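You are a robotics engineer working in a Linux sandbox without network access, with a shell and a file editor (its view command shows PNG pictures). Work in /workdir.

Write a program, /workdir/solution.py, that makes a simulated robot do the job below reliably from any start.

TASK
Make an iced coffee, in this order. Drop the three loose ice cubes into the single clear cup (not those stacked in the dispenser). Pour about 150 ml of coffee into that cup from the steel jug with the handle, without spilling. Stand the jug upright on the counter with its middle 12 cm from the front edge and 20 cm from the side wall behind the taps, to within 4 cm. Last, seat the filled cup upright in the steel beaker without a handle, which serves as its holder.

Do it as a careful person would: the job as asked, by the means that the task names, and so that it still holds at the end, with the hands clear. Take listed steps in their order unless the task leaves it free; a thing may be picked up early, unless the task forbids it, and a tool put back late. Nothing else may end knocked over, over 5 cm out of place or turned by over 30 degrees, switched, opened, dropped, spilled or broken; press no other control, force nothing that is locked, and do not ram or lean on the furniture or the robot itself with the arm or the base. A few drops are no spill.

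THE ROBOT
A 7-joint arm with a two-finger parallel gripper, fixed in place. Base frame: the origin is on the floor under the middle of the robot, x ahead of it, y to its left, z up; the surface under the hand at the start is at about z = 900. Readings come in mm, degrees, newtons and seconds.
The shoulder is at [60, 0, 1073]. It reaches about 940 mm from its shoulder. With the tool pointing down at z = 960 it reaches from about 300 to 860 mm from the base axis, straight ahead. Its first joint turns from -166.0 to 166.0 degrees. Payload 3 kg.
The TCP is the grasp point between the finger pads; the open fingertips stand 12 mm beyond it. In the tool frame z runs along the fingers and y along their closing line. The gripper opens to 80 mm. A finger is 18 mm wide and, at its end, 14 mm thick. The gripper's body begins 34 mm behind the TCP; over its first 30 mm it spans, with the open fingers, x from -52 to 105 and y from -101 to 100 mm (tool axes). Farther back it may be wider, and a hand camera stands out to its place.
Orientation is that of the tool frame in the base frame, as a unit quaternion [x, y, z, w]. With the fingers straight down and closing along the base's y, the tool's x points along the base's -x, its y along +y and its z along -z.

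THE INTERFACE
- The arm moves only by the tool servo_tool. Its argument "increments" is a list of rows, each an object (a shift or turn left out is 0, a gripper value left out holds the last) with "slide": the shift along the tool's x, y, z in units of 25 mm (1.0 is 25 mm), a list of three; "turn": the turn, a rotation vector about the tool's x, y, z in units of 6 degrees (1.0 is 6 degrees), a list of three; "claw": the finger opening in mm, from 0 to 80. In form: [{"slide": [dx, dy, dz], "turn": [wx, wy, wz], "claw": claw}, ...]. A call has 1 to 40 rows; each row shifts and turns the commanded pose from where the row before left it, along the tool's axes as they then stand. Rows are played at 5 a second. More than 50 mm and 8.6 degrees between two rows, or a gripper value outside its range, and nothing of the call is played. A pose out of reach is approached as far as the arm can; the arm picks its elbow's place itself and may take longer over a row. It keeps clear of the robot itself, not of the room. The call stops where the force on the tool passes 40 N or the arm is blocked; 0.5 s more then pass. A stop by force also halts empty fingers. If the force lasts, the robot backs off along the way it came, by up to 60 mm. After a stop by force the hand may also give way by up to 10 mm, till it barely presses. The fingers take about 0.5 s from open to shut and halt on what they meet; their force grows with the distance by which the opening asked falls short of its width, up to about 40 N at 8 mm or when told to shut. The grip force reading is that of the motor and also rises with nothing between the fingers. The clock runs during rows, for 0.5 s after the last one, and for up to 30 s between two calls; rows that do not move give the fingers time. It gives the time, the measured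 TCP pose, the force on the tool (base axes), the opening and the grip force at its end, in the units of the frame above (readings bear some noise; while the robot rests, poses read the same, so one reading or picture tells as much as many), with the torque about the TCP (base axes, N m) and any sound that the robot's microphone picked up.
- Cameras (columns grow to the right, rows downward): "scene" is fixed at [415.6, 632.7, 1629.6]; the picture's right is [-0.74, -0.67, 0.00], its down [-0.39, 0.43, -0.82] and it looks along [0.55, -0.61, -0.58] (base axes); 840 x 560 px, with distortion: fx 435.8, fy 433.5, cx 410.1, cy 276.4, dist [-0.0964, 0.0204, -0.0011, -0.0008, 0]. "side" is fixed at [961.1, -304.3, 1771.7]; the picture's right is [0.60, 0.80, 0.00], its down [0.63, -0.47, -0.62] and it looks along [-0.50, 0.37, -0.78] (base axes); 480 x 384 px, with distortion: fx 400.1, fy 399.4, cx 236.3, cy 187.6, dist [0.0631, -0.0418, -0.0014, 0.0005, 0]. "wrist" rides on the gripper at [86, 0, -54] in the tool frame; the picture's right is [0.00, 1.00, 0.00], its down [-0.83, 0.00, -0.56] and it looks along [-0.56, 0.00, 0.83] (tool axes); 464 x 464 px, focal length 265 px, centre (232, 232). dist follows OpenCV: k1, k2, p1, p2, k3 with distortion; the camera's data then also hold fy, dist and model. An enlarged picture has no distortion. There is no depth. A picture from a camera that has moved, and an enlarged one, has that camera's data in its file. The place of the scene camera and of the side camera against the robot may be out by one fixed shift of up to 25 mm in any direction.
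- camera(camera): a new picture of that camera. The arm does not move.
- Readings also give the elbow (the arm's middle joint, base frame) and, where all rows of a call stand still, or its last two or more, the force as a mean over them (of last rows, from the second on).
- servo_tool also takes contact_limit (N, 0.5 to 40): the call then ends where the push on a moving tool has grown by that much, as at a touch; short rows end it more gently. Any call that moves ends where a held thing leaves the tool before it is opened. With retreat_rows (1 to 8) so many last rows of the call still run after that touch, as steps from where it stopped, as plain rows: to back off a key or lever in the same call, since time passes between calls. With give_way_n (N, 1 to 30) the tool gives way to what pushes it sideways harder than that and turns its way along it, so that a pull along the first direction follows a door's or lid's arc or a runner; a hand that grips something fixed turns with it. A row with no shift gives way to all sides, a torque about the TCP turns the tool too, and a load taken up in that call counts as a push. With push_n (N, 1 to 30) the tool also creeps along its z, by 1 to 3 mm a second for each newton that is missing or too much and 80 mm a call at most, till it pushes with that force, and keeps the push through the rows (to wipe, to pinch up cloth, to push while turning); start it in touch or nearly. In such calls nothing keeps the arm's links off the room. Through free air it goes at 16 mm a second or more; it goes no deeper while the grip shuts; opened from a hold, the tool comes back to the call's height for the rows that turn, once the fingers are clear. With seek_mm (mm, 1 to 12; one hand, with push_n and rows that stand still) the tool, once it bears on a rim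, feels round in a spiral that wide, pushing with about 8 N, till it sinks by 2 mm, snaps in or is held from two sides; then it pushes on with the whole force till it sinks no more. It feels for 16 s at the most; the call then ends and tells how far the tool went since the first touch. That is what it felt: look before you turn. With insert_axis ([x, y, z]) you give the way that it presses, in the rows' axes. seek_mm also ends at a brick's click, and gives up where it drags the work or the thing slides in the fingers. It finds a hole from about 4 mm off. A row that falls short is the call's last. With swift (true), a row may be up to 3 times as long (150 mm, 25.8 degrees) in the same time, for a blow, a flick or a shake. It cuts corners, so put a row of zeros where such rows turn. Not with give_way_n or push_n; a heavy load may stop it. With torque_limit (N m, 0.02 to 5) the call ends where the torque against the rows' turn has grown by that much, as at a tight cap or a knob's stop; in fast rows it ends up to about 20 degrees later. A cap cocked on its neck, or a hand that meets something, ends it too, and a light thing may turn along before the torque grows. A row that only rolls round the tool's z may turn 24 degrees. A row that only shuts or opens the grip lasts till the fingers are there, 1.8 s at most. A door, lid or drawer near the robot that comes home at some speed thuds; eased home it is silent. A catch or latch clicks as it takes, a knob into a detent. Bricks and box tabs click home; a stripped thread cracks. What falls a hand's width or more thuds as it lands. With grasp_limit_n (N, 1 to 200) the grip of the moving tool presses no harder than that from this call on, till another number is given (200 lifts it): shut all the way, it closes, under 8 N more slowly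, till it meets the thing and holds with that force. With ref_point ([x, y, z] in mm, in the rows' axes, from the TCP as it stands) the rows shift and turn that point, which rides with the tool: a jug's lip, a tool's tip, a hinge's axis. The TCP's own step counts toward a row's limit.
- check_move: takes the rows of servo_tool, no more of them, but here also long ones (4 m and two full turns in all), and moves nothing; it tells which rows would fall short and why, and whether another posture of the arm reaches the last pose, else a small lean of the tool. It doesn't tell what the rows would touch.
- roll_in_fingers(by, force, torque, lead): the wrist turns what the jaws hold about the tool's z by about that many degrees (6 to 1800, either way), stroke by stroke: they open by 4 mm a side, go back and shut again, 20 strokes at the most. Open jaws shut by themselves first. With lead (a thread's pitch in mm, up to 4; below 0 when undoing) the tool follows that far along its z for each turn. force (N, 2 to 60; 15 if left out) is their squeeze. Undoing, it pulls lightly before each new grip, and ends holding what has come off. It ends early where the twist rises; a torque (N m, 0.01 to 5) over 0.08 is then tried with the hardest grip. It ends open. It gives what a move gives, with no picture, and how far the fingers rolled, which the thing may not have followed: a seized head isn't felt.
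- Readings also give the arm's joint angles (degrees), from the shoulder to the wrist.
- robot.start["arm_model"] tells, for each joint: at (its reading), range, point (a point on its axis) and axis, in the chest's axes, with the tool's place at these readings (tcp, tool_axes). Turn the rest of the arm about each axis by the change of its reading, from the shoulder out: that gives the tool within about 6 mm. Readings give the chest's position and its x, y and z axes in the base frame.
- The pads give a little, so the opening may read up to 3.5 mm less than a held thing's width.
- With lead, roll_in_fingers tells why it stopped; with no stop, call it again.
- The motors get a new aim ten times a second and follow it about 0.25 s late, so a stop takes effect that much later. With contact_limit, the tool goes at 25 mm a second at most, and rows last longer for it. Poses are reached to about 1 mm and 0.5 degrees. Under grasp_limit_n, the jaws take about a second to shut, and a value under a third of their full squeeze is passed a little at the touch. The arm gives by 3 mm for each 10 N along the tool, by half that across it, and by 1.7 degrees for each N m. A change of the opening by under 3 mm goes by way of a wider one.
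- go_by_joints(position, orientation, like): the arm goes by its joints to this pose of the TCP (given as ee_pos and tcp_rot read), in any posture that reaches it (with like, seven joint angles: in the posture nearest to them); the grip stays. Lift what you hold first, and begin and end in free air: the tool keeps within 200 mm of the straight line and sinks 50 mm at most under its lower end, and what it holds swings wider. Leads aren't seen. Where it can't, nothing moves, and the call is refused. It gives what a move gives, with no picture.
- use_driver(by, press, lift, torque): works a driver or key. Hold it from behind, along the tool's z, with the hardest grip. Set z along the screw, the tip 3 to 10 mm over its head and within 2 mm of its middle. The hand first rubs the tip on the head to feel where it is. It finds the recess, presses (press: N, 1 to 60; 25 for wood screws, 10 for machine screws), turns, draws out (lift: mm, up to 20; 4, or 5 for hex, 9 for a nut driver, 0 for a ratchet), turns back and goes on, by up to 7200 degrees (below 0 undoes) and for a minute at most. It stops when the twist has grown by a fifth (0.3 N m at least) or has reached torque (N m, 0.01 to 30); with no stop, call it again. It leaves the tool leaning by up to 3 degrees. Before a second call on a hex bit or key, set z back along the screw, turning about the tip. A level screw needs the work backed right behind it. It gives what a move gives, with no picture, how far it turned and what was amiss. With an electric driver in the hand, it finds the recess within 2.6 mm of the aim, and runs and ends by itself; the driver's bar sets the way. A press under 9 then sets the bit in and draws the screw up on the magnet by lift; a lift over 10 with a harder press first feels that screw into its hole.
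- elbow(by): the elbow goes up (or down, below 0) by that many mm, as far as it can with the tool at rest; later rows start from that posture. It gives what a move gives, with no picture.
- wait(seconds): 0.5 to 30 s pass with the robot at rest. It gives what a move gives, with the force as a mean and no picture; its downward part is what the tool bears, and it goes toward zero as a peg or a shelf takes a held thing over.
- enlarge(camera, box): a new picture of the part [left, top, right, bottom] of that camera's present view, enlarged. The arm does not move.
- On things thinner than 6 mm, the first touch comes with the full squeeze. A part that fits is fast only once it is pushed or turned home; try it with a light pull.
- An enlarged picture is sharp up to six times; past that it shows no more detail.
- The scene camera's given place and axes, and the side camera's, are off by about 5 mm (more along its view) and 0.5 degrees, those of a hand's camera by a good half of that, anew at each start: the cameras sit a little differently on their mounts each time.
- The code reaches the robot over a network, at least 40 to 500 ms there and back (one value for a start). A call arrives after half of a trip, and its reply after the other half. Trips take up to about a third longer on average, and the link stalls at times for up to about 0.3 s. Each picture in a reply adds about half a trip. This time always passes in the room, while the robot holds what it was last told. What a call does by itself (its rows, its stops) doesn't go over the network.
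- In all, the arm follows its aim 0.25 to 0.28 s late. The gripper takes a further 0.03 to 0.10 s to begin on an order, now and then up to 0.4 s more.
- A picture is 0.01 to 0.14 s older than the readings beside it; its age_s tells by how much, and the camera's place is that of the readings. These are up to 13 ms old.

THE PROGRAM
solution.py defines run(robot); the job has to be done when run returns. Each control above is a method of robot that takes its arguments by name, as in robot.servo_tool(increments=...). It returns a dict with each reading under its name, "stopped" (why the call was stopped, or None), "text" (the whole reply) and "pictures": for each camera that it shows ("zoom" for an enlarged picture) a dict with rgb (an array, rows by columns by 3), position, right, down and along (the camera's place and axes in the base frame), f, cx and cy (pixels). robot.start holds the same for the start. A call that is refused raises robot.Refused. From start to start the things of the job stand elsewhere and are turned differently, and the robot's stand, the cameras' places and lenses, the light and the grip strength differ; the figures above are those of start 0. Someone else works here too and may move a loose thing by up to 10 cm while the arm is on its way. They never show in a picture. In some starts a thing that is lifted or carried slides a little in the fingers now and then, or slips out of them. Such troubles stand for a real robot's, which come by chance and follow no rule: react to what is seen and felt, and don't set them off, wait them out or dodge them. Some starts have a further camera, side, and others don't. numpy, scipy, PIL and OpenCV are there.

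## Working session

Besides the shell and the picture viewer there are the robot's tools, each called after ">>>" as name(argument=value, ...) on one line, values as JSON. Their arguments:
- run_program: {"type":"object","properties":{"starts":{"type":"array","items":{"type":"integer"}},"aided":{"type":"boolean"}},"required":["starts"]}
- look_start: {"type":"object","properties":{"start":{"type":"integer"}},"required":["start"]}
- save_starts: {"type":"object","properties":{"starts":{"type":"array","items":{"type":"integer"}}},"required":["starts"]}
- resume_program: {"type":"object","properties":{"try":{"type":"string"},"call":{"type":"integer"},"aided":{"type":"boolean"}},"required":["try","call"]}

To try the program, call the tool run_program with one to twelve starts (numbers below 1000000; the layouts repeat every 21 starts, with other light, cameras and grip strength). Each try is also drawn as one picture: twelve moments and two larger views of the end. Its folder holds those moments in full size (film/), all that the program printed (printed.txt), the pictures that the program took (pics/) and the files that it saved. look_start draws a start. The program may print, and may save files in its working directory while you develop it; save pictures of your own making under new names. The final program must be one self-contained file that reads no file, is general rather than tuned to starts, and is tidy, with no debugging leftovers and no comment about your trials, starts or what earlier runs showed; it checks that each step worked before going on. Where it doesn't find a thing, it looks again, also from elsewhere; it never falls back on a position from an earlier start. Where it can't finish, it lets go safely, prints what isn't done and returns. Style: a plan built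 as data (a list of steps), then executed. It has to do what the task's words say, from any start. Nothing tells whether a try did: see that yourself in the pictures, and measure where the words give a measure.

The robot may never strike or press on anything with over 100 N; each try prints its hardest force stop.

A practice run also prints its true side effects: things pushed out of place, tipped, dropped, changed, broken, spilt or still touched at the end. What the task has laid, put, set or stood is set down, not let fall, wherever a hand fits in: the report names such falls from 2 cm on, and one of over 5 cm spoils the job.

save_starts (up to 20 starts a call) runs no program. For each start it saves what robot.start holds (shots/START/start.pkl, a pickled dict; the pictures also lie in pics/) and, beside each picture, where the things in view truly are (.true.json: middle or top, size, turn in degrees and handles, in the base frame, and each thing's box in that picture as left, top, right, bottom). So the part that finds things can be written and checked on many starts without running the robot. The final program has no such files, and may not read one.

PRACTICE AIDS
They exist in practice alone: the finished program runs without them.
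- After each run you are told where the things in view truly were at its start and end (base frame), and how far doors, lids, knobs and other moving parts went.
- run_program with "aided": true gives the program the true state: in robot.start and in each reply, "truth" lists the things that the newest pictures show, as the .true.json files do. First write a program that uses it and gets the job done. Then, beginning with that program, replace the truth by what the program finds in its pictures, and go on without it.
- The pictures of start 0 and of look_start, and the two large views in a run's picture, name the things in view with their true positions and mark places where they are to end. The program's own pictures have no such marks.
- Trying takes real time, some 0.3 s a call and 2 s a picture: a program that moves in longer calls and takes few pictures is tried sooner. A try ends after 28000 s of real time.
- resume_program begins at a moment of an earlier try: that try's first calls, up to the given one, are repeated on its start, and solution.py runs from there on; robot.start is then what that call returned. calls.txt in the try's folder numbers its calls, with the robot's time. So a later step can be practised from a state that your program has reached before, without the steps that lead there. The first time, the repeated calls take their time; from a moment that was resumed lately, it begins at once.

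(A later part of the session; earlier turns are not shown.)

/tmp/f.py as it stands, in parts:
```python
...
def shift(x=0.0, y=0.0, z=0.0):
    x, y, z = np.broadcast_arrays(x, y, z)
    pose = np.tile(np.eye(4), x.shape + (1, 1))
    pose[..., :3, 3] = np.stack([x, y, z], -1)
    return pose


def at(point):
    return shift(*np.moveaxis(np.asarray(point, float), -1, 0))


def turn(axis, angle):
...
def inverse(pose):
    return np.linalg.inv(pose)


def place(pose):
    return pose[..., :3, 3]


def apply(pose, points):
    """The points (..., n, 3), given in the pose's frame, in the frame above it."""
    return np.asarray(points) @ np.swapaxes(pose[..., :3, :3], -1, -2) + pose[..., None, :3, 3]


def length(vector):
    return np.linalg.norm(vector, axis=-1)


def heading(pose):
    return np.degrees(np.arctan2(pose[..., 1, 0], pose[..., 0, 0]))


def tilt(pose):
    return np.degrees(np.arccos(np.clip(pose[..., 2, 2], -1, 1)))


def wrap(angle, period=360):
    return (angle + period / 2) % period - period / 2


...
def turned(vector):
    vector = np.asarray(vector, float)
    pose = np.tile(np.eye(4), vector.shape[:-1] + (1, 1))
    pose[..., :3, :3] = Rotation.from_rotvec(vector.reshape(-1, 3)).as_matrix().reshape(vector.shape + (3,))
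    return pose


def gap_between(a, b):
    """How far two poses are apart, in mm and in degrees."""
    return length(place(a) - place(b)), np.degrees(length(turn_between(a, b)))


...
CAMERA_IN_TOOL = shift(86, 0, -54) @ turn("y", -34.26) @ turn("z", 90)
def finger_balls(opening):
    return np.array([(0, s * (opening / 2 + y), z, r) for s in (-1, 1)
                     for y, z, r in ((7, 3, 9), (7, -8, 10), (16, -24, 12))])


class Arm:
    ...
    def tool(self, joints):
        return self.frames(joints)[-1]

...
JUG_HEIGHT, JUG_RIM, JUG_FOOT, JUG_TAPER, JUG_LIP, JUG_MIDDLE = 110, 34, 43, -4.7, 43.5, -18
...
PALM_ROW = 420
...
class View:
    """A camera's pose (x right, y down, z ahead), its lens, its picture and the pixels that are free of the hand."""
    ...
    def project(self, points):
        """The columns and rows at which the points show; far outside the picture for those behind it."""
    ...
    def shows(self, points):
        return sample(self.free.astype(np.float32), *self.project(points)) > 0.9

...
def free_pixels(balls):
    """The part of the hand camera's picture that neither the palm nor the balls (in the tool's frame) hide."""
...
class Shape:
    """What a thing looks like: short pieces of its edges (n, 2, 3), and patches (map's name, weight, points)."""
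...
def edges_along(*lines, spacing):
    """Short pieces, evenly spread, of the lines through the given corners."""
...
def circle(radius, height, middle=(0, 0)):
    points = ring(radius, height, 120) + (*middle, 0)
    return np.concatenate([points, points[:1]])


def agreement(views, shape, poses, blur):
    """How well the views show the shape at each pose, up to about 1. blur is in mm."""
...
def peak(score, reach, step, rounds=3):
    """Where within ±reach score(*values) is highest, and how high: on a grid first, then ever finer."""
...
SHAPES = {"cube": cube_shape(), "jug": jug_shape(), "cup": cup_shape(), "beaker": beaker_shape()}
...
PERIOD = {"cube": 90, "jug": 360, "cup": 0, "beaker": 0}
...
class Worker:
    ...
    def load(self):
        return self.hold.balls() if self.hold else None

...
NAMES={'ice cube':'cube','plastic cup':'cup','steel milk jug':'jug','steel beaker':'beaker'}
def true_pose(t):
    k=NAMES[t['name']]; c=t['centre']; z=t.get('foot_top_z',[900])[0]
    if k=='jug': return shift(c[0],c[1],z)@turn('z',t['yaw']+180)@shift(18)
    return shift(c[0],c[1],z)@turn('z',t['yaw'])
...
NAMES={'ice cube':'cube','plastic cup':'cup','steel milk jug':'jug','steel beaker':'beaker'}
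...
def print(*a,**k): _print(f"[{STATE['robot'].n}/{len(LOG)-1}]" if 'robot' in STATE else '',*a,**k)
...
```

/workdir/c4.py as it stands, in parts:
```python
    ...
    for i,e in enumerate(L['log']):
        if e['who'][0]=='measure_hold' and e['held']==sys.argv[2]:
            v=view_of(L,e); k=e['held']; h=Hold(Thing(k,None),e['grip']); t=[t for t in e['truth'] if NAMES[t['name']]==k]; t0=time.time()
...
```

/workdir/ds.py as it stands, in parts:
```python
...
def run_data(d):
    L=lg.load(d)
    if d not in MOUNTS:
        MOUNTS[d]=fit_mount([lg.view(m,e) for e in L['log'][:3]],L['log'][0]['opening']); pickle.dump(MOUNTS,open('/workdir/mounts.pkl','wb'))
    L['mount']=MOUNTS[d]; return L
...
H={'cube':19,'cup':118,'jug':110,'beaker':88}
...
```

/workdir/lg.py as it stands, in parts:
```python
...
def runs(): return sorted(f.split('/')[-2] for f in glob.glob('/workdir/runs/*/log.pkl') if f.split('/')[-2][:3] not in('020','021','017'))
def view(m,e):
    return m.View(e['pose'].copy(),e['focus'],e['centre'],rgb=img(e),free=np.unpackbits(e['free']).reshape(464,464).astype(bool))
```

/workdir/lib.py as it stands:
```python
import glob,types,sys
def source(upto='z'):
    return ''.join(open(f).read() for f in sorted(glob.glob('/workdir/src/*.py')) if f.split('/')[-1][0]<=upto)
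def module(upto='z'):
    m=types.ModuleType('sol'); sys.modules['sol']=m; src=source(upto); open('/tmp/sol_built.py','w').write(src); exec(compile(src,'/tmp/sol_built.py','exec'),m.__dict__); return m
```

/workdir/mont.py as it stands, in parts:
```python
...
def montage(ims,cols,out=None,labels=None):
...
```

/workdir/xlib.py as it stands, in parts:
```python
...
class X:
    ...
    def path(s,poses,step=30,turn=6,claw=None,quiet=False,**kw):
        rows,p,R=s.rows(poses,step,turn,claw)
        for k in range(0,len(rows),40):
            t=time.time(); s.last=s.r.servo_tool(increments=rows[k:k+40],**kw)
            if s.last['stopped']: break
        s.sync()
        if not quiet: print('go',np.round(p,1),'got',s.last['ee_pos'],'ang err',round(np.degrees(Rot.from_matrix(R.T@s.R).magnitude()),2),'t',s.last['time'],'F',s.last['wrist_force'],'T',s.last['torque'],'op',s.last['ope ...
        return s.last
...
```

>>> run_program(starts=[0,1,9,5], aided=true)

```text
start 0: the program ran to its end; ended at 379 s after 152 calls; force stops 0; side effects: none; picture: runs/026_start0/film.png
truly, at the start (base frame, mm): ice cube middle [441.0, -262.0, 909.0], turned 87.0 degrees; plastic cup middle [589.0, 3.0, 959.0], turned 107.0 degrees; ice cube middle [469.0, -312.0, 909.0], turned 47.0 degrees; ice cube middle [427.0, -156.0, 909.0], turned -98.0 degrees; steel milk jug middle [378.0, -7.0, 955.0], turned 142.0 degrees; right counter corner top [410.0, -130.0, 900.0], turned -90.0 degrees; steel beaker middle [757.0, 245.0, 944.0], turned 81.0 degrees
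truly, at the end (base frame, mm): ice cube middle [765.0, 263.0, 982.0], turned -83.0 degrees; plastic cup middle [758.0, 249.0, 985.0], turned -171.0 degrees; ice cube middle [752.0, 234.0, 982.0], turned 90.0 degrees; ice cube middle [776.0, 238.0, 981.0], turned 65.0 degrees; steel milk jug middle [380.0, -233.0, 955.0], turned 16.0 degrees; right counter corner top [410.0, -130.0, 900.0], turned -90.0 degrees; steel beaker middle [758.0, 250.0, 944.0], turned 84.0 degrees; ristretto key middle [1024.0, 104.0, 1254.0], slid to -0.0 (shut 0.0, open 2.0); espresso key middle [1007.0, 57.0, 1254.0], slid to -0.0 (shut 0.0, open 2.0); right pick-up tray middle [427.0, 226.0, 916.0], slid to 0.0 (shut 0.0, open 135.0); double key middle [990.0, 10.0, 1254.0], slid to -0.0 (shut 0.0, open 2.0); standby key middle [1010.0, 66.0, 1325.0], slid to -0.0 (shut 0.0, open 2.0); middle pick-up tray middle [427.0, 429.0, 916.0], slid to 0.0 (shut 0.0, open 135.0); lungo key middle [972.0, -37.0, 1254.0], slid to -0.0 (shut 0.0, open 2.0); americano key middle [955.0, -84.0, 1254.0], slid to -0.0 (shut 0.0, open 2.0)
truly, parts that move: right pick-up tray slides from 0 (shut) to 135 (open) mm: 0 at the start, 0 to 0 on the way, 0 at the end; americano key slides from 0 (shut) to 2 (open) mm: -0 at the start, -0 to -0 on the way, -0 at the end; lungo key slides from 0 (shut) to 2 (open) mm: -0 at the start, -0 to -0 on the way, -0 at the end; hot water key slides from 0 (shut) to 2 (open) mm: -0 at the start, -0 to -0 on the way, -0 at the end; double key slides from 0 (shut) to 2 (open) mm: -0 at the start, -0 to -0 on the way, -0 at the end; rinse key slides from 0 (shut) to 2 (open) mm: -0 at the start, -0 to -0 on the way, -0 at the end; espresso key slides from 0 (shut) to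 2 (open) mm: -0 at the start, -0 to -0 on the way, -0 at the end; stop key slides from 0 (shut) to 2 (open) mm: -0 at the start, -0 to -0 on the way, -0 at the end
[15/6] done: find the counter
[15/6] done: find the things
[33/12] done: drop ice cube 1 into the cup
[51/18] done: drop ice cube 2 into the cup
[69/24] done: drop ice cube 3 into the cup
[120/38] 152 ml are poured
[120/38] done: pour the coffee
[130/41] done: stand the jug at its place
[152/49] done: seat the cup in the beaker
[152/49] cpu 28 pictures 50

start 1: the program ran to its end; ended at 529 s after 223 calls; force stops 0; side effects: none; picture: runs/026_start1/film.png
truly, at the start (base frame, mm): ice cube middle [450.0, -243.0, 909.0], turned 180.0 degrees; plastic cup middle [852.0, 19.0, 959.0], turned 178.0 degrees; ice cube middle [465.0, -133.0, 909.0], turned -121.0 degrees; ice cube middle [498.0, -249.0, 909.0], turned -115.0 degrees; steel milk jug middle [426.0, 53.0, 955.0], turned -77.0 degrees; right counter corner top [460.0, -80.0, 900.0], turned -90.0 degrees; steel beaker middle [758.0, 141.0, 944.0], turned -137.0 degrees; right pick-up tray middle [477.0, 276.0, 916.0], slid to 0.0 (shut 0.0, open 135.0)
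truly, at the end (base frame, mm): ice cube middle [764.0, 157.0, 985.0], turned 34.0 degrees; plastic cup middle [756.0, 141.0, 987.0], turned 152.0 degrees; ice cube middle [771.0, 126.0, 985.0], turned 38.0 degrees; ice cube middle [737.0, 142.0, 984.0], turned -75.0 degrees; steel milk jug middle [424.0, -185.0, 955.0], turned 90.0 degrees; right counter corner top [460.0, -80.0, 900.0], turned -90.0 degrees; steel beaker middle [756.0, 141.0, 944.0], turned -136.0 degrees; right pick-up tray middle [477.0, 276.0, 916.0], slid to 0.0 (shut 0.0, open 135.0); lungo key middle [1022.0, 13.0, 1254.0], slid to -0.0 (shut 0.0, open 2.0); americano key middle [1005.0, -34.0, 1254.0], slid to -0.0 (shut 0.0, open 2.0); hot water key middle [988.0, -81.0, 1254.0], slid to -0.0 (shut 0.0, open 2.0); rinse key middle [971.0, -128.0, 1254.0], slid to -0.0 (shut 0.0, open 2.0); drip grate middle [1047.0, -22.0, 988.0], turned -110.0 degrees
truly, parts that move: right pick-up tray slides from 0 (shut) to 135 (open) mm: 0 at the start, 0 to 0 on the way, 0 at the end; americano key slides from 0 (shut) to 2 (open) mm: -0 at the start, -0 to -0 on the way, -0 at the end; lungo key slides from 0 (shut) to 2 (open) mm: -0 at the start, -0 to -0 on the way, -0 at the end; hot water key slides from 0 (shut) to 2 (open) mm: -0 at the start, -0 to -0 on the way, -0 at the end; rinse key slides from 0 (shut) to 2 (open) mm: -0 at the start, -0 to -0 on the way, -0 at the end; stop key slides from 0 (shut) to 2 (open) mm: -0 at the start, -0 to -0 on the way, -0 at the end; middle pick-up tray slides from 0 (shut) to 135 (open) mm: 0 at the start, 0 to 0 on the way, 0 at the end
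[15/6] done: find the counter
[15/6] done: find the things
[33/12] done: drop ice cube 1 into the cup
[51/18] done: drop ice cube 2 into the cup
[69/24] done: drop ice cube 3 into the cup
[99/35] pour the coffee: the jug doesn't sit in the fingers as it should
[120/42] pour the coffee: the jug doesn't sit in the fingers as it should
[191/61] 158 ml are poured
[191/61] done: pour the coffee
[201/64] done: stand the jug at its place
[223/72] done: seat the cup in the beaker
[223/72] cpu 41 pictures 73

start 9: the program ran to its end; ended at 478 s after 212 calls; force stops 0; side effects: spilled 8 ml or g; something was spilt; picture: runs/026_start9/film.png
truly, at the start (base frame, mm): ice cube middle [198.0, -338.0, 909.0], turned 27.0 degrees; plastic cup middle [682.0, -377.0, 959.0], turned 116.0 degrees; ice cube middle [163.0, -518.0, 909.0], turned 124.0 degrees; ice cube middle [282.0, -404.0, 909.0], turned -80.0 degrees; steel milk jug middle [360.0, -220.0, 955.0], turned 119.0 degrees; right counter corner top [198.0, -382.0, 900.0], turned -135.0 degrees; steel beaker middle [564.0, -513.0, 944.0], turned -42.0 degrees
truly, at the end (base frame, mm): ice cube middle [579.0, -506.0, 981.0], turned -42.0 degrees; plastic cup middle [569.0, -510.0, 988.0], turned 76.0 degrees; ice cube middle [566.0, -524.0, 981.0], turned -40.0 degrees; ice cube middle [558.0, -496.0, 980.0], turned -41.0 degrees; steel milk jug middle [90.0, -432.0, 955.0], turned 7.0 degrees; right counter corner top [198.0, -382.0, 900.0], turned -135.0 degrees; steel beaker middle [569.0, -510.0, 944.0], turned -46.0 degrees; double key middle [707.0, -693.0, 1254.0], slid to -0.0 (shut 0.0, open 2.0); lungo key middle [661.0, -714.0, 1254.0], slid to -0.0 (shut 0.0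, open 2.0); espresso key middle [752.0, -671.0, 1254.0], slid to -0.0 (shut 0.0, open 2.0); americano key middle [616.0, -735.0, 1254.0], slid to -0.0 (shut 0.0, open 2.0); ristretto key middle [797.0, -650.0, 1254.0], slid to -0.0 (shut 0.0, open 2.0); hot water key middle [571.0, -756.0, 1254.0], slid to -0.0 (shut 0.0, open 2.0); standby key middle [761.0, -668.0, 1325.0], slid to -0.0 (shut 0.0, open 2.0); rinse key middle [526.0, -777.0, 1254.0], slid to -0.0 (shut 0.0, open 2.0); drip grate middle [654.0, -756.0, 988.0], turned -155.0 degrees
truly, parts that move: right pick-up tray slides from 0 (shut) to 135 (open) mm: 0 at the start, 0 to 0 on the way, 0 at the end; americano key slides from 0 (shut) to 2 (open) mm: -0 at the start, -0 to -0 on the way, -0 at the end; lungo key slides from 0 (shut) to 2 (open) mm: -0 at the start, -0 to -0 on the way, -0 at the end; hot water key slides from 0 (shut) to 2 (open) mm: -0 at the start, -0 to -0 on the way, -0 at the end; double key slides from 0 (shut) to 2 (open) mm: -0 at the start, -0 to -0 on the way, -0 at the end; rinse key slides from 0 (shut) to 2 (open) mm: -0 at the start, -0 to -0 on the way, -0 at the end; espresso key slides from 0 (shut) to 2 (open) mm: -0 at the start, -0 to -0 on the way, -0 at the end; stop key slides from 0 (shut) to 2 (open) mm: -0 at the start, -0 to -0 on the way, -0 at the end
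[15/6] done: find the counter
[15/6] done: find the things
[33/12] done: drop ice cube 1 into the cup
[51/18] done: drop ice cube 2 into the cup
[69/24] done: drop ice cube 3 into the cup
[79/28] pour the coffee: the jug doesn't sit in the fingers as it should
[97/34] pour the coffee: the jug doesn't sit in the fingers as it should
[116/40] pour the coffee: the jug doesn't sit in the fingers as it should
[178/58] 142 ml are poured
[178/58] done: pour the coffee
[190/62] done: stand the jug at its place
[212/70] done: seat the cup in the beaker
[212/70] cpu 41 pictures 71

start 5: the program ran to its end; ended at 366 s after 145 calls; force stops 0; side effects: none; picture: runs/026_start5/film.png
truly, at the start (base frame, mm): ice cube middle [500.0, 12.0, 909.0], turned -96.0 degrees; plastic cup middle [727.0, 51.0, 959.0], turned 17.0 degrees; ice cube middle [363.0, -95.0, 909.0], turned 164.0 degrees; ice cube middle [471.0, -50.0, 909.0], turned 46.0 degrees; steel milk jug middle [477.0, 118.0, 955.0], turned 144.0 degrees; right counter corner top [410.0, -30.0, 900.0], turned -90.0 degrees; steel beaker middle [865.0, 395.0, 944.0], turned 146.0 degrees
truly, at the end (base frame, mm): ice cube middle [723.0, 33.0, 922.0], turned -93.0 degrees; plastic cup middle [725.0, 49.0, 959.0], turned 17.0 degrees; ice cube middle [737.0, 58.0, 921.0], turned 111.0 degrees; ice cube middle [712.0, 57.0, 921.0], turned 130.0 degrees; steel milk jug middle [478.0, 118.0, 955.0], turned 143.0 degrees; right counter corner top [410.0, -30.0, 900.0], turned -90.0 degrees; steel beaker middle [865.0, 395.0, 944.0], turned 146.0 degrees; right pick-up tray middle [427.0, 326.0, 916.0], slid to 0.0 (shut 0.0, open 135.0)
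truly, parts that move: right pick-up tray slides from 0 (shut) to 135 (open) mm: 0 at the start, 0 to 0 on the way, 0 at the end; americano key slides from 0 (shut) to 2 (open) mm: -0 at the start, -0 to -0 on the way, -0 at the end; hot water key slides from 0 (shut) to 2 (open) mm: -0 at the start, -0 to -0 on the way, -0 at the end; lungo key slides from 0 (shut) to 2 (open) mm: -0 at the start, -0 to -0 on the way, -0 at the end; rinse key slides from 0 (shut) to 2 (open) mm: -0 at the start, -0 to -0 on the way, -0 at the end; double key slides from 0 (shut) to 2 (open) mm: -0 at the start, -0 to -0 on the way, -0 at the end; stop key slides from 0 (shut) to 2 (open) mm: -0 at the start, -0 to -0 on the way, -0 at the end; espresso key slides from 0 (shut) to 2 (open) mm: -0 at the start, -0 to -0 on the way, -0 at the end
[15/6] done: find the counter
[15/6] done: find the things
[33/12] done: drop ice cube 1 into the cup
[41/15] drop ice cube 2 into the cup: the cube is no longer where it was
[59/21] done: drop ice cube 2 into the cup
[72/27] drop ice cube 3 into the cup: the cube is no longer where it was
[89/33] done: drop ice cube 3 into the cup
[95/35] pour the coffee: stopped in row 28: the force on the tool changed by as much as was asked; the commanded pose now lies on the row's line, as far along as the tool got
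[102/37] pour the coffee: stopped in row 28: the force on the tool changed by as much as was asked; the commanded pose now lies on the row's line, as far along as the tool got
[109/39] pour the coffee: stopped in row 28: the force on the tool changed by as much as was asked; the commanded pose now lies on the row's line, as far along as the tool got
[116/41] pour the coffee: stopped in row 28: the force on the tool changed by as much as was asked; the commanded pose now lies on the row's line, as far along as the tool got
[123/43] pour the coffee: stopped in row 28: the force on the tool changed by as much as was asked; the commanded pose now lies on the row's line, as far along as the tool got
[130/45] pour the coffee: stopped in row 29: the force on the tool changed by as much as was asked; the commanded pose now lies on the row's line, as far along as the tool got
[137/47] pour the coffee: stopped in row 28: the force on the tool changed by as much as was asked; the commanded pose now lies on the row's line, as far along as the tool got
[144/49] pour the coffee: stopped in row 29: the force on the tool changed by as much as was asked; the commanded pose now lies on the row's line, as far along as the tool got
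[145/49] not done: pour the coffee; stand the jug at its place; seat the cup in the beaker
[145/49] cpu 43 pictures 50
```

```bash
cd /workdir; cat > d1.py <<'E'
# per-picture table: fits against truth, hold against truth
from ds import *
import sys
def rows(d,lo=0,hi=999,kinds=None):
    L=lg.load(d)
    for i,e in enumerate(L['log']):
        if not lo<=i<=hi: continue
        out=[]
        for k,p0,p,s,who in e.get('fits',[]):
            T=[true_pose(t) for t in e['truth'] if NAMES[t['name']]==k]
            if T:
                t=min(T,key=lambda t:length(place(t)-place(p))); er=(place(p)-place(t))[:2]
                out.append(f"{k}{'*' if who=='confirm' else ''} s{s:.2f} d{length(place(p)-place(p0)):.0f} e{length(er):.1f}"+(f"/{wrap(heading(p)-heading(t),PERIOD[k]):.0f}" if PERIOD[k] else ''))
            else: out.append(f"{k} s{s:.2f} untrue")
        h=''
        if e['held'] in('jug','cup'):
            k=e['held']; t=[t for t in e['truth'] if NAMES[t['name']]==k]; p=e['tool']@inverse(e['grip']); c=place(p@(shift(-18,0,55) if k=='jug' else shift(0,0,59)))
            h=f"HOLD {k} seen{int(e['seen'])} depth{H[k]-place(e['grip'])[2]:.0f} sw{gap_between(e['grip'],e['first'])[1]:.0f} op{e['opening']:.1f} ml{e['poured']:.0f}"
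            if t: h+=f" err{(p[:3,:3].T@(np.array(t[0]['centre'])-c)).round().astype(int)} tilt{tilt(p):.0f}/{t[0]['tilt']}"
        print(i,e['n'],'/'.join(e['who'][:2]),h,'|',' | '.join(out))
if __name__=='__main__': rows(sys.argv[1],*map(int,sys.argv[2:]))
E
python3 d1.py 026_start1 24 62; echo; python3 d1.py 026_start9 24 60
```

```text
24 67 expect/drop_cube  | cup* s0.72 d2 e1.3
25 71 look_at/inspect  | jug* s1.15 d1 e0.7/1
26 73 look_at/inspect  | cup* s0.81 d3 e2.5 | beaker s0.88 d2 e2.6
27 75 expect/take  | cup* s0.72 d1 e1.3
28 78 expect/take  | cup* s0.59 d2 e1.5
29 81 take/shift_thing HOLD cup seen1 depth20 sw0 op3.0 ml0 err[1 2 0] tilt0/1 | 
30 83 set_down_at/shift_thing HOLD cup seen1 depth20 sw0 op3.0 ml0 err[1 2 0] tilt0/1 | 
31 89 look_at/inspect  | cup* s0.78 d2 e1.5 | beaker s0.89 d1 e1.0
32 91 look_at/inspect  | jug* s1.13 d1 e0.6/-0
33 93 expect/take  | jug* s1.01 d1 e0.6/-0
34 96 expect/take  | jug* s1.03 d1 e0.2/-0
35 99 take/take_jug_to_pour HOLD jug seen1 depth-13 sw3 op2.7 ml0 err[0 3 3] tilt2/4 | 
36 101 set_down_at/put_aside HOLD jug seen1 depth-13 sw3 op2.7 ml0 err[0 3 3] tilt1/3 | 
37 107 look_at/inspect  | jug* s1.04 d23 e1.4/-1
38 109 look_at/inspect  | jug* s1.03 d1 e1.9/1
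39 111 expect/take  | jug* s1.03 d2 e0.8/-0
40 114 expect/take  | jug* s1.01 d2 e1.4/1
41 117 take/take_jug_to_pour HOLD jug seen1 depth17 sw5 op5.2 ml0 err[ 3  2 -1] tilt5/1 | 
42 120 look_at/inspect HOLD jug seen1 depth5 sw7 op5.0 ml0 err[ 0 -1  0] tilt6/6 | cup* s0.67 d1 e2.0 | beaker s0.87 d0 e1.9
43 122 set_down_at/put_aside HOLD jug seen1 depth5 sw7 op5.1 ml0 err[ 0 -1  0] tilt1/1 | 
44 128 look_at/inspect  | jug* s1.08 d1 e1.0/0
45 130 expect/take  | jug* s1.02 d1 e1.7/-0
46 133 expect/take  | jug* s1.01 d2 e0.8/1
47 136 take/take_jug_to_pour HOLD jug seen1 depth17 sw5 op5.2 ml0 err[ 3  2 -1] tilt5/1 | 
48 138 look_at/inspect HOLD jug seen1 depth17 sw5 op5.2 ml0 err[ 3  1 -1] tilt0/5 | cup* s0.68 d1 e1.8 | beaker s0.85 d1 e1.5
49 140 expect/pour HOLD jug seen1 depth17 sw5 op5.2 ml0 err[ 4  1 -2] tilt0/5 | cup* s0.58 d1 e1.1 | beaker s0.88 d1 e1.0
50 142 expect/pour HOLD jug seen1 depth17 sw5 op5.2 ml0 err[ 4  2 -1] tilt38/34 | cup* s0.83 d2 e1.6 | beaker s0.83 d1 e2.3
51 146 expect/pour HOLD jug seen1 depth16 sw4 op5.2 ml3 err[-1  0  0] tilt37/38 | cup* s0.83 d0 e1.2 | beaker s0.84 d1 e1.8
52 150 expect/pour HOLD jug seen1 depth16 sw4 op5.2 ml-6 err[0 0 0] tilt41/41 | cup* s0.78 d2 e2.3 | beaker s0.84 d1 e1.9
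53 154 expect/pour HOLD jug seen1 depth17 sw4 op5.2 ml3 err[2 2 0] tilt49/45 | cup* s0.78 d1 e2.3 | beaker s0.83 d1 e2.3
54 158 expect/pour HOLD jug seen1 depth17 sw4 op5.2 ml12 err[ 2  2 -1] tilt53/49 | cup* s0.81 d0 e2.3 | beaker s0.82 d2 e2.6
55 162 expect/pour HOLD jug seen1 depth17 sw4 op5.2 ml-10 err[ 4  2 -1] tilt57/52 | cup* s0.70 d0 e2.6 | beaker s0.82 d3 e3.7
56 166 expect/pour HOLD jug seen1 depth16 sw2 op5.2 ml5 err[ 4  2 -1] tilt58/55 | cup* s0.58 d2 e1.6 | beaker s0.82 d3 e4.1
57 170 expect/pour HOLD jug seen1 depth16 sw2 op5.2 ml36 err[ 3  2 -1] tilt62/58 | cup* s0.71 d3 e3.4 | beaker s0.86 d3 e3.6
58 174 expect/pour HOLD jug seen1 depth16 sw2 op5.2 ml69 err[ 3  2 -1] tilt66/62 | cup* s0.71 d2 e1.6 | beaker s0.86 d3 e3.6
59 178 expect/pour HOLD jug seen1 depth16 sw2 op5.2 ml125 err[ 3  3 -1] tilt70/66 | cup* s0.83 d2 e2.2 | beaker s0.85 d4 e4.5
60 182 expect/pour HOLD jug seen1 depth16 sw2 op5.1 ml134 err[ 4  2 -1] tilt72/68 | cup* s0.86 d2 e2.3 | beaker s0.84 d4 e4.6
61 186 expect/pour HOLD jug seen1 depth16 sw4 op5.1 ml141 err[1 1 1] tilt70/70 | cup* s0.83 d2 e3.6 | beaker s0.84 d4 e4.5
62 192 stand_jug/carry_out HOLD jug seen1 depth16 sw4 op5.1 ml158 err[1 1 1] tilt0/2 | 

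24 67 expect/drop_cube  | cup* s0.67 d1 e3.5
25 71 look_at/inspect  | jug* s1.20 d1 e1.8/0
26 73 expect/take  | jug* s0.91 d2 e0.5/0
27 76 expect/take  | 
28 79 take/take_jug_to_pour HOLD jug seen1 depth8 sw25 op4.1 ml0 err[-9  5 25] tilt25/1 | 
29 81 set_down_at/put_aside HOLD jug seen1 depth8 sw25 op4.0 ml0 err[-9  4 24] tilt0/23 | 
30 87 look_at/inspect  | jug* s1.15 d14 e0.5/-0
31 89 look_at/inspect  | jug* s1.01 d1 e0.4/0
32 91 expect/take  | jug* s0.95 d0 e0.5/1
33 94 expect/take  | 
34 97 take/take_jug_to_pour HOLD jug seen1 depth8 sw27 op4.2 ml0 err[ 0 11 26] tilt25/1 | 
35 99 set_down_at/put_aside HOLD jug seen1 depth8 sw27 op4.4 ml0 err[ 0 10 26] tilt0/25 | 
36 105 look_at/inspect  | jug* s1.18 d11 e0.9/-1
37 107 expect/take  | jug* s0.88 d1 e1.4/-0
38 110 expect/take  | 
39 113 take/take_jug_to_pour HOLD jug seen1 depth17 sw9 op3.7 ml0 err[-7  1  6] tilt8/1 | 
40 116 look_at/inspect HOLD jug seen1 depth6 sw27 op3.7 ml0 err[-5  4 27] tilt19/8 | cup* s0.63 d2 e3.7
41 118 set_down_at/put_aside HOLD jug seen1 depth6 sw27 op3.7 ml0 err[-5  4 26] tilt0/26 | 
42 124 look_at/inspect  | jug* s0.76 d28 e7.2/-5
43 126 look_at/inspect  | jug* s1.02 d7 e0.1/1
44 128 expect/take  | jug* s1.09 d0 e0.5/2
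45 131 expect/take  | jug* s0.97 d1 e0.4/2
46 134 take/take_jug_to_pour HOLD jug seen1 depth15 sw5 op5.0 ml0 err[5 0 1] tilt5/1 | 
47 136 look_at/inspect HOLD jug seen1 depth15 sw5 op5.0 ml0 err[5 0 1] tilt0/5 | cup* s0.73 d2 e2.0
48 138 expect/pour HOLD jug seen1 depth15 sw5 op5.0 ml0 err[5 0 0] tilt0/5 | cup* s0.74 d1 e1.5
49 140 expect/pour HOLD jug seen1 depth17 sw10 op5.0 ml0 err[ 9  0 -3] tilt43/33 | cup* s0.83 d1 e2.7
50 144 expect/pour HOLD jug seen1 depth17 sw10 op5.0 ml5 err[ 8  0 -2] tilt47/37 | cup* s0.81 d0 e3.0
51 148 expect/pour HOLD jug seen1 depth17 sw13 op5.0 ml18 err[12  0 -2] tilt54/41 | cup* s0.81 d1 e3.1
52 152 expect/pour HOLD jug seen1 depth17 sw13 op5.0 ml16 err[11 -1 -3] tilt58/45 | cup* s0.77 d0 e3.1
53 156 expect/pour HOLD jug seen1 depth17 sw13 op5.0 ml13 err[12  0 -2] tilt62/49 | cup* s0.77 d0 e3.0
54 160 expect/pour HOLD jug seen1 depth17 sw13 op5.0 ml8 err[12  0 -3] tilt67/53 | cup* s0.70 d1 e3.6
55 164 expect/pour HOLD jug seen1 depth17 sw13 op5.0 ml31 err[12  0 -3] tilt70/57 | cup* s0.76 d2 e2.0
56 168 expect/pour HOLD jug seen1 depth17 sw13 op5.0 ml62 err[12  0 -3] tilt75/61 | cup* s0.80 d1 e2.8
57 172 expect/pour HOLD jug seen1 depth17 sw13 op5.0 ml103 err[12  0 -3] tilt78/65 | cup* s0.90 d1 e1.7
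58 176 expect/pour HOLD jug seen1 depth17 sw13 op4.9 ml143 err[12  0 -3] tilt82/68 | cup* s0.95 d1 e0.9
59 179 stand_jug/carry_out HOLD jug seen1 depth17 sw13 op4.9 ml142 err[12 -1 -3] tilt0/14 | 
60 182 set_down_at/stand_jug HOLD jug seen1 depth17 sw13 op5.0 ml142 err[12 -1 -3] tilt0/14 | 
```

```bash
cd /workdir; python3 d1.py 026_start5 12 38; python3 - <<'E'
from ds import *
L=lg.load('026_start5')
for m_ in L['moves']:
    if m_[0]=='move' and 90<m_[1]<104: print(m_[1],np.round(m_[5],1),m_[6] and m_[6][:20],m_[7])
e=L['log'][35]; j=[p for k,p in e['things'] if k=='jug'][0]; print((inverse(j)@e['tool']).round(2))
E
grep -n "" runs/026_start5/calls.txt | sed -n 92,98p | cut -c1-300
```

```text
12 31 expect/drop_cube  | cup* s0.73 d1 e2.1
13 35 look_at/inspect  | cube* s0.85 d0 e1.0/1
14 38 expect/take  | cube* s0.80 d1 e0.3/-2
15 41 expect/take  | cube* s0.78 d11 e11.7/-5
16 44 look_at/inspect  | cube* s0.85 d11 e1.2/4
17 46 expect/take  | cube* s0.99 d1 e1.7/7
18 49 expect/take  | cube* s1.09 d1 e1.3/4
19 53 look_at/inspect  | cup* s0.82 d1 e1.2 | jug s0.83 d1 e1.3/-1
20 55 expect/drop_cube  | cup* s0.80 d1 e0.7
21 57 expect/drop_cube  | cup* s0.71 d1 e1.3
22 61 look_at/inspect  | cube* s0.38 d1 e1.7/-4
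23 63 look_at/find_again  | 
24 65 look_at/find_again  | 
25 67 look_at/find_again  | 
26 69 look_at/inspect  | cube* s1.17 d1 e2.3/1
27 72 expect/take  | cube* s0.37 d12 e14.0/-25
28 74 look_at/inspect  | cube* s0.96 d1 e1.7/2 | jug s0.81 d1 e1.8/-1
29 76 expect/take  | cube* s0.62 d1 e0.9/-2
30 79 expect/take  | cube* s0.66 d2 e2.3/-7
31 83 look_at/inspect  | cup* s0.80 d2 e0.7
32 85 expect/drop_cube  | cup* s0.83 d1 e0.7
33 87 expect/drop_cube  | cup* s0.71 d1 e0.7
34 91 look_at/inspect  | jug* s1.22 d1 e0.6/-1
35 93 expect/take  | jug* s1.06 d1 e1.3/-1
36 98 look_at/inspect  | jug* s1.20 d0 e1.5/-1
37 100 expect/take  | jug* s1.07 d0 e1.5/-1
38 105 look_at/inspect  | jug* s1.20 d0 e1.5/-1
92 [1.5 0.2] None 29.8
94 [1.6 0.4] None 29.8
95 [3.2 0.4] stopped in row 28: t 29.8
96 [1.2 0.3] None 29.8
97 [1.  0.3] None 29.8
99 [1.1 0.2] None 29.8
101 [1.5 0.2] None 29.8
102 [2.6 0.4] stopped in row 28: t 29.8
103 [0.7 0.4] None 29.8
[[  0.7   -0.26   0.67  -9.45]
 [ -0.13  -0.96  -0.24 -34.7 ]
 [  0.7    0.08  -0.71 197.3 ]
 [  0.     0.     0.     1.  ]]
92:92 222.5 s servo_tool
93:93 222.7 s camera
94:94 224.6 s servo_tool
95:95 231.1 s servo_tool
96:96 233.6 s servo_tool
97:97 237.7 s servo_tool
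98:98 237.8 s camera
```

```bash
cd /workdir; cat > d2.py <<'E'
# montage of logged pictures with overlays: d2.py run:i run:i ...
from ds import *
import sys,mont
ims=[];lab=[]
for a in sys.argv[2:]:
    d,i=a.split(':'); L=lg.load(d); e=L['log'][int(i)]; v=lg.view(m,e); v.pose=v.pose@e['mount']; z=float(sys.argv[1]); im=cv2.resize(lg.bgr(e),None,fx=z,fy=z)
    def dots(P,col):
        for x,y in zip(*v.project(P)): cv2.circle(im,(int(x*z),int(y*z)),1,col,-1)
    if e['held'] in('jug','cup'):
        dots(apply(e['tool']@inverse(e['first']),SHAPES[e['held']].edges[:,0]),(255,0,0)); dots(apply(e['tool']@inverse(e['grip']),SHAPES[e['held']].edges[:,0]),(0,255,0))
    for k,p0,p,s,who in e.get('fits',[]): dots(apply(p,SHAPES[k].edges[:,0]),(0,0,255))
    ims.append(im); lab.append(a[4:])
mont.montage(ims,3 if len(ims)<10 and z>=1 else 4,'v/s.png',lab)
E
python3 d2.py 1.1 026_start9:28 026_start9:39 026_start9:49 026_start1:35 026_start1:41 026_start1:58 026_start5:15 026_start5:22 026_start5:27
```

```text
(no output)
```

View /workdir/v/s.png

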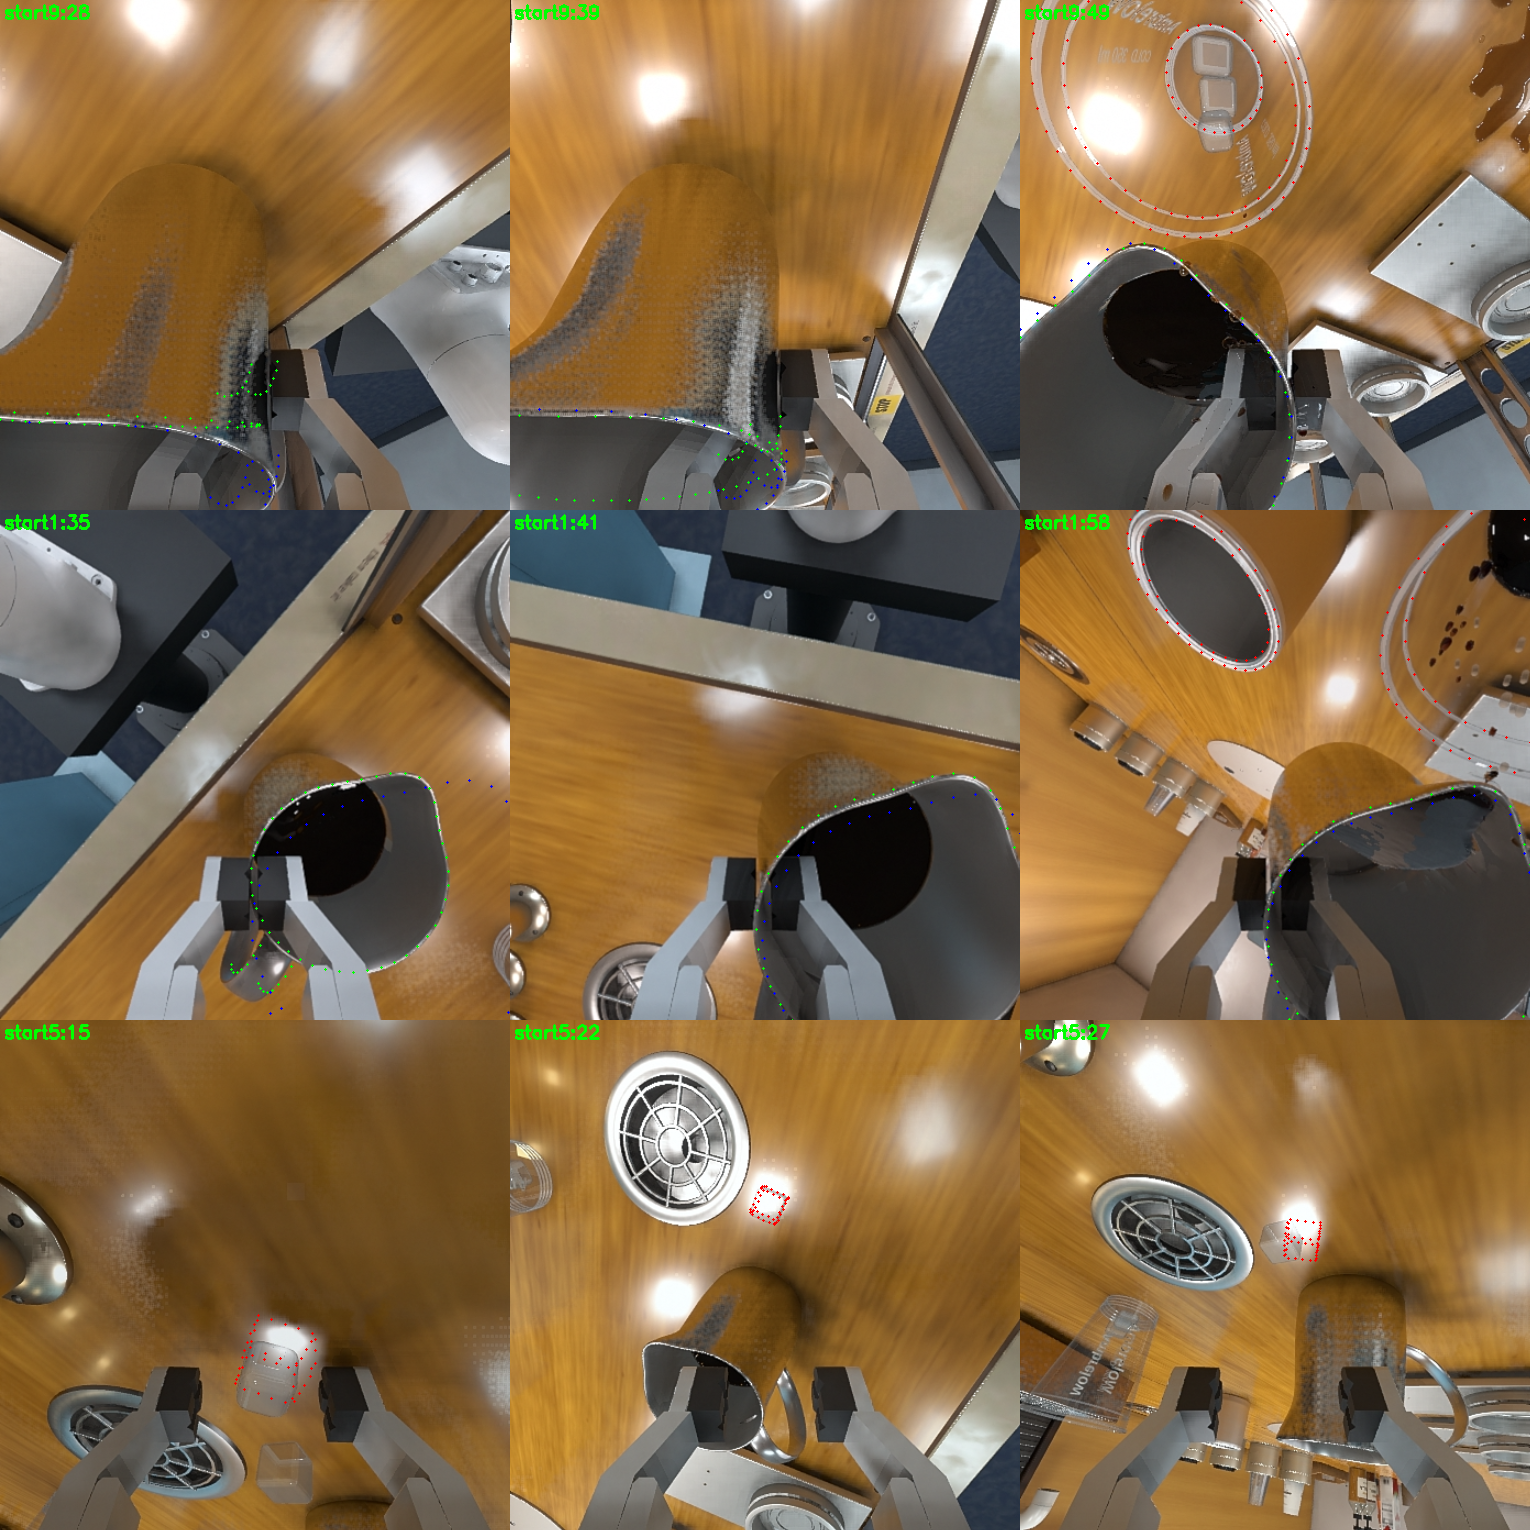

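```bash
cd /workdir; cat > e1.py <<'E'
from ds import *
import sys,time
from scipy.optimize import least_squares
def rim(n=181):
    angle = np.linspace(-np.pi, np.pi, n)
    radius = 34.6 + (JUG_LIP - 34.6) * np.exp(-(np.degrees(angle) / 19) ** 2)
    return np.stack([radius * np.cos(angle), radius * np.sin(angle), np.full(n, JUG_HEIGHT - 0.8)], -1)
def true_grip(e,g0):
    t=[t for t in e['truth'] if NAMES[t['name']]=='jug']
    if not t: return None
    t=t[0]; p0=e['tool']@inverse(g0)
    def P(x): return p0@shift(0,0,80)@at(x[:3])@turned(np.radians(x[3:]))@shift(0,0,-80)
    def r(x):
        p=P(x); return np.r_[(apply(p,[(-18,0,55),(-79,0,70)])-[t['centre'],t['handles'][0]]).ravel(),tilt(p)-t['tilt'],x[3]*.3,x[1]*.3]
    return inverse(P(least_squares(r,np.full(6,.01)).x))@e['tool']
def data():
    D=[]
    for d in lg.runs():
        if d[:3]<'025': continue
        L=run_data(d)
        for i,e in enumerate(L['log']):
            if e['held']=='jug' and (d[:3]>'025' or e['who'][0]=='measure_hold'):
                g0=e.get('first',e['grip']); g=true_grip(e,g0)
                if g is not None:
                    v=lg.view(m,e); v.pose=v.pose@e.get('mount',L['mount']) if d[:3]>'025' else v.pose@L['mount']; D.append((d[2:]+':'+str(i),v,e['tool'],e['opening'],g0,g))
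    return D
if __name__=='__main__':
    D=data(); print(len(D))
    # calibrate the rim against truth
    A=np.arange(0,100,10)
    for a in A:
        def sc(r,z):
            out=[]
            for rr,zz in zip(r,z):
                R=rim(721); ang=np.degrees(np.arctan2(R[:,1],R[:,0])); R[:,:2]*=(1+rr/length(R[:,:2]))[:,None]; R[:,2]+=zz
                S=Shape(edges_along(R[(ang>a-5)&(ang<a+5)],R[(-ang>a-5)&(-ang<a+5)],spacing=1))
                out.append(np.mean([agreement([v],S,(T@inverse(g))[None],1)[0] for _,v,T,o,g0,g in D[::2]]))
            return np.array(out)
        if a==0:
            for _,v,*_ in D: v.free=np.arange(464)[:,None].repeat(464,1)<420
        print(a,*peak(sc,(2,2),(1,1),1),flush=True)
E
python3 - <<'E'
import sys; sys.path.insert(0,'/workdir')
from ds import *
L=lg.load('026_start1'); t=[t for t in L['log'][25]['truth'] if 'jug' in t['name']][0]; print(apply(inverse(true_pose(t)),t['handles']))
E
python3 e1.py
```

```text
[[-78.64  -0.37  70.  ]]
76
0 [ 0. -1.] 0.5142460189338277
10 [ 0.  -1.5] 0.665954518408027
20 [ 0. -1.] 0.7142247518582835
30 [ 0.  -0.5] 0.7691402260208186
40 [ 0. -1.] 0.8025027716787183
50 [ 0. -1.] 0.760805751331172
60 [-0.5 -1. ] 0.7256947845852416
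70 [0. 0.] 0.6883224385131197
80 [-0.5 -0.5] 0.6259914574506632
90 [-0.5  0. ] 0.5815455593708521
```

```bash
cd /workdir; cat > e2.py <<'E'
from e1 import *
def silhouette(eye):
    rho=np.hypot(*eye[:2]); r=lambda z:JUG_FOOT+z*np.tan(np.radians(JUG_TAPER))
    if rho<r(eye[2])+3: return []
    half=np.arccos(r(eye[2])/rho); a=np.arctan2(eye[1],eye[0])+np.linspace(-half,half,20)
    f=lambda a,z:np.stack([r(z)*np.cos(a),r(z)*np.sin(a),z+0*a],-1)
    return [np.concatenate([f(a[:1],70),f(a,3),f(a[-1:],70)])]
def fit(view,tool,opening,grip,random,play,lam,sil,dz):
    R=rim(); R[:,2]+=dz
    edges=edges_along(R,spacing=2)
    mask=View(CAMERA_IN_TOOL,free=free_pixels(finger_balls(opening)))
    whole=np.arange(464)[:,None].repeat(464,1)<PALM_ROW
    view=replace(view,free=whole,edge_maps=view.edge_maps)
    P=apply(inverse(grip),edges[:,0]); edges=edges[(mask.shows(P)|(P[:,0]>6))&view.shows(apply(tool,P))]
    if sil:
        s=silhouette(place(grip@CAMERA_IN_TOOL))
        if s:
            s=edges_along(*s,spacing=sil); P=apply(inverse(grip),s[:,0]); edges=np.concatenate([edges,s[mask.shows(P)&(np.array(view.project(apply(tool,P)))[1]<np.array(view.project(apply(tool@inverse(grip),edges[:,0])))[1].max())]])
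    shape=Shape(edges)
    up = grip[2, :3] * (1, 0, 1) / length(grip[2, ::2])
    pinch = np.eye(4); pinch[:3, :3] = np.transpose([np.cross((0, 1, 0), up), (0, 1, 0), up])
    moves = random.normal(size=(3000, 6)) * play; moves[1000:,2]=random.uniform(-8,38,2000); moves[2300:,4]*=4
    for blur in (3, 3, 2, 2, 1.3, 1.3, 0.8, 0.8, 0.8, 0.8):
        grips = grip @ pinch @ at(moves[:, :3]) @ turned(np.radians(moves[:, 3:])) @ inverse(pinch)
        scores = agreement([view], shape, tool @ inverse(grips), blur) - lam * np.log1p((moves / play) ** 2).sum(-1)
        best = moves[np.argsort(-scores)[:40]]
        spread = np.cov(best.T) / 2 + np.diag(play / 20) ** 2
        moves = np.concatenate([best, random.choice(best, 600) + random.multivariate_normal(np.zeros(6), spread, 600)])
    return grips[scores.argmax()],scores.max(),len(edges)
def errs(g,t):
    e=t@inverse(g); return place(g)[2]-place(t)[2],tilt(e),length(apply(e,[(JUG_LIP,0,110)])[0]-(JUG_LIP,0,110))
D=data(); rng=np.random.default_rng(0)
for cfg in sys.argv[1:]:
    play,lam,sil,dz=eval(cfg); play=np.array(play,float); R=[];S=[];W=[]
    for tag,v,T,o,g0,g in D:
        q,s,n=fit(v,T,o,g0,rng,play,lam,sil,dz); R.append((*errs(q,g),s,n))
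        if abs(place(g)[2]-place(g0)[2])<5 and len(R)%3==0:
            q,s,n=fit(v,T,o,g0@turn('y',rng.choice((-12,12))),rng,play,lam,sil,dz); W.append((*errs(q,g),s))
    R=np.array(R); print(cfg,'\n  |slide|,tilt,lip,score 50/90/100%:',*np.percentile(abs(R[:,:4]),[50,90,100],axis=0).T.round(1),'min score',R[:,3].min().round(2),'\n  swivelled',*np.percentile(abs(np.array(W)),[50,90,100],axis=0).T.round(1))
    print('  worst',[(D[k][0],R[k].round(1).tolist()) for k in np.argsort(-abs(R[:,0])-R[:,1])[:4]],flush=True)
E
export OMP_NUM_THREADS=1; python3 e2.py "(2,2,6,2,3,5),.04,0,-.7" "(2,2,6,2,3,5),.04,5,-.7" > /tmp/o1 & python3 e2.py "(2,2,6,2,3,5),.06,0,-.7" "(2,2,6,2,3,5),.025,4,-.7"; wait; cat /tmp/o1
```

```text
Traceback (most recent call last):
  File "/workdir/e2.py", line 38, in <module>
    q,s,n=fit(v,T,o,g0@turn('y',rng.choice((-12,12))),rng,play,lam,sil,dz); W.append((*errs(q,g),s))
          ~~~^^^^^^^^^^^^^^^^^^^^^^^^^^^^^^^^^^^^^^^^^^^^^^^^^^^^^^^^^^^^^
  File "/workdir/e2.py", line 25, in fit
    scores = agreement([view], shape, tool @ inverse(grips), blur) - lam * np.log1p((moves / play) ** 2).sum(-1)
             ~~~~~~~~~^^^^^^^^^^^^^^^^^^^^^^^^^^^^^^^^^^^^^^^^^^^^
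  File "/tmp/sol_built.py", line 495, in agreement
    distance = np.median(length(ends[0][:, 0] - place(view.pose)))
                                ~~~~~~~^^^^^^
IndexError: index 0 is out of bounds for axis 1 with size 0
Traceback (most recent call last):
  File "/workdir/e2.py", line 38, in <module>
    q,s,n=fit(v,T,o,g0@turn('y',rng.choice((-12,12))),rng,play,lam,sil,dz); W.append((*errs(q,g),s))
          ~~~^^^^^^^^^^^^^^^^^^^^^^^^^^^^^^^^^^^^^^^^^^^^^^^^^^^^^^^^^^^^^
  File "/workdir/e2.py", line 25, in fit
    scores = agreement([view], shape, tool @ inverse(grips), blur) - lam * np.log1p((moves / play) ** 2).sum(-1)
             ~~~~~~~~~^^^^^^^^^^^^^^^^^^^^^^^^^^^^^^^^^^^^^^^^^^^^
  File "/tmp/sol_built.py", line 495, in agreement
    distance = np.median(length(ends[0][:, 0] - place(view.pose)))
                                ~~~~~~~^^^^^^
IndexError: index 0 is out of bounds for axis 1 with size 0
```

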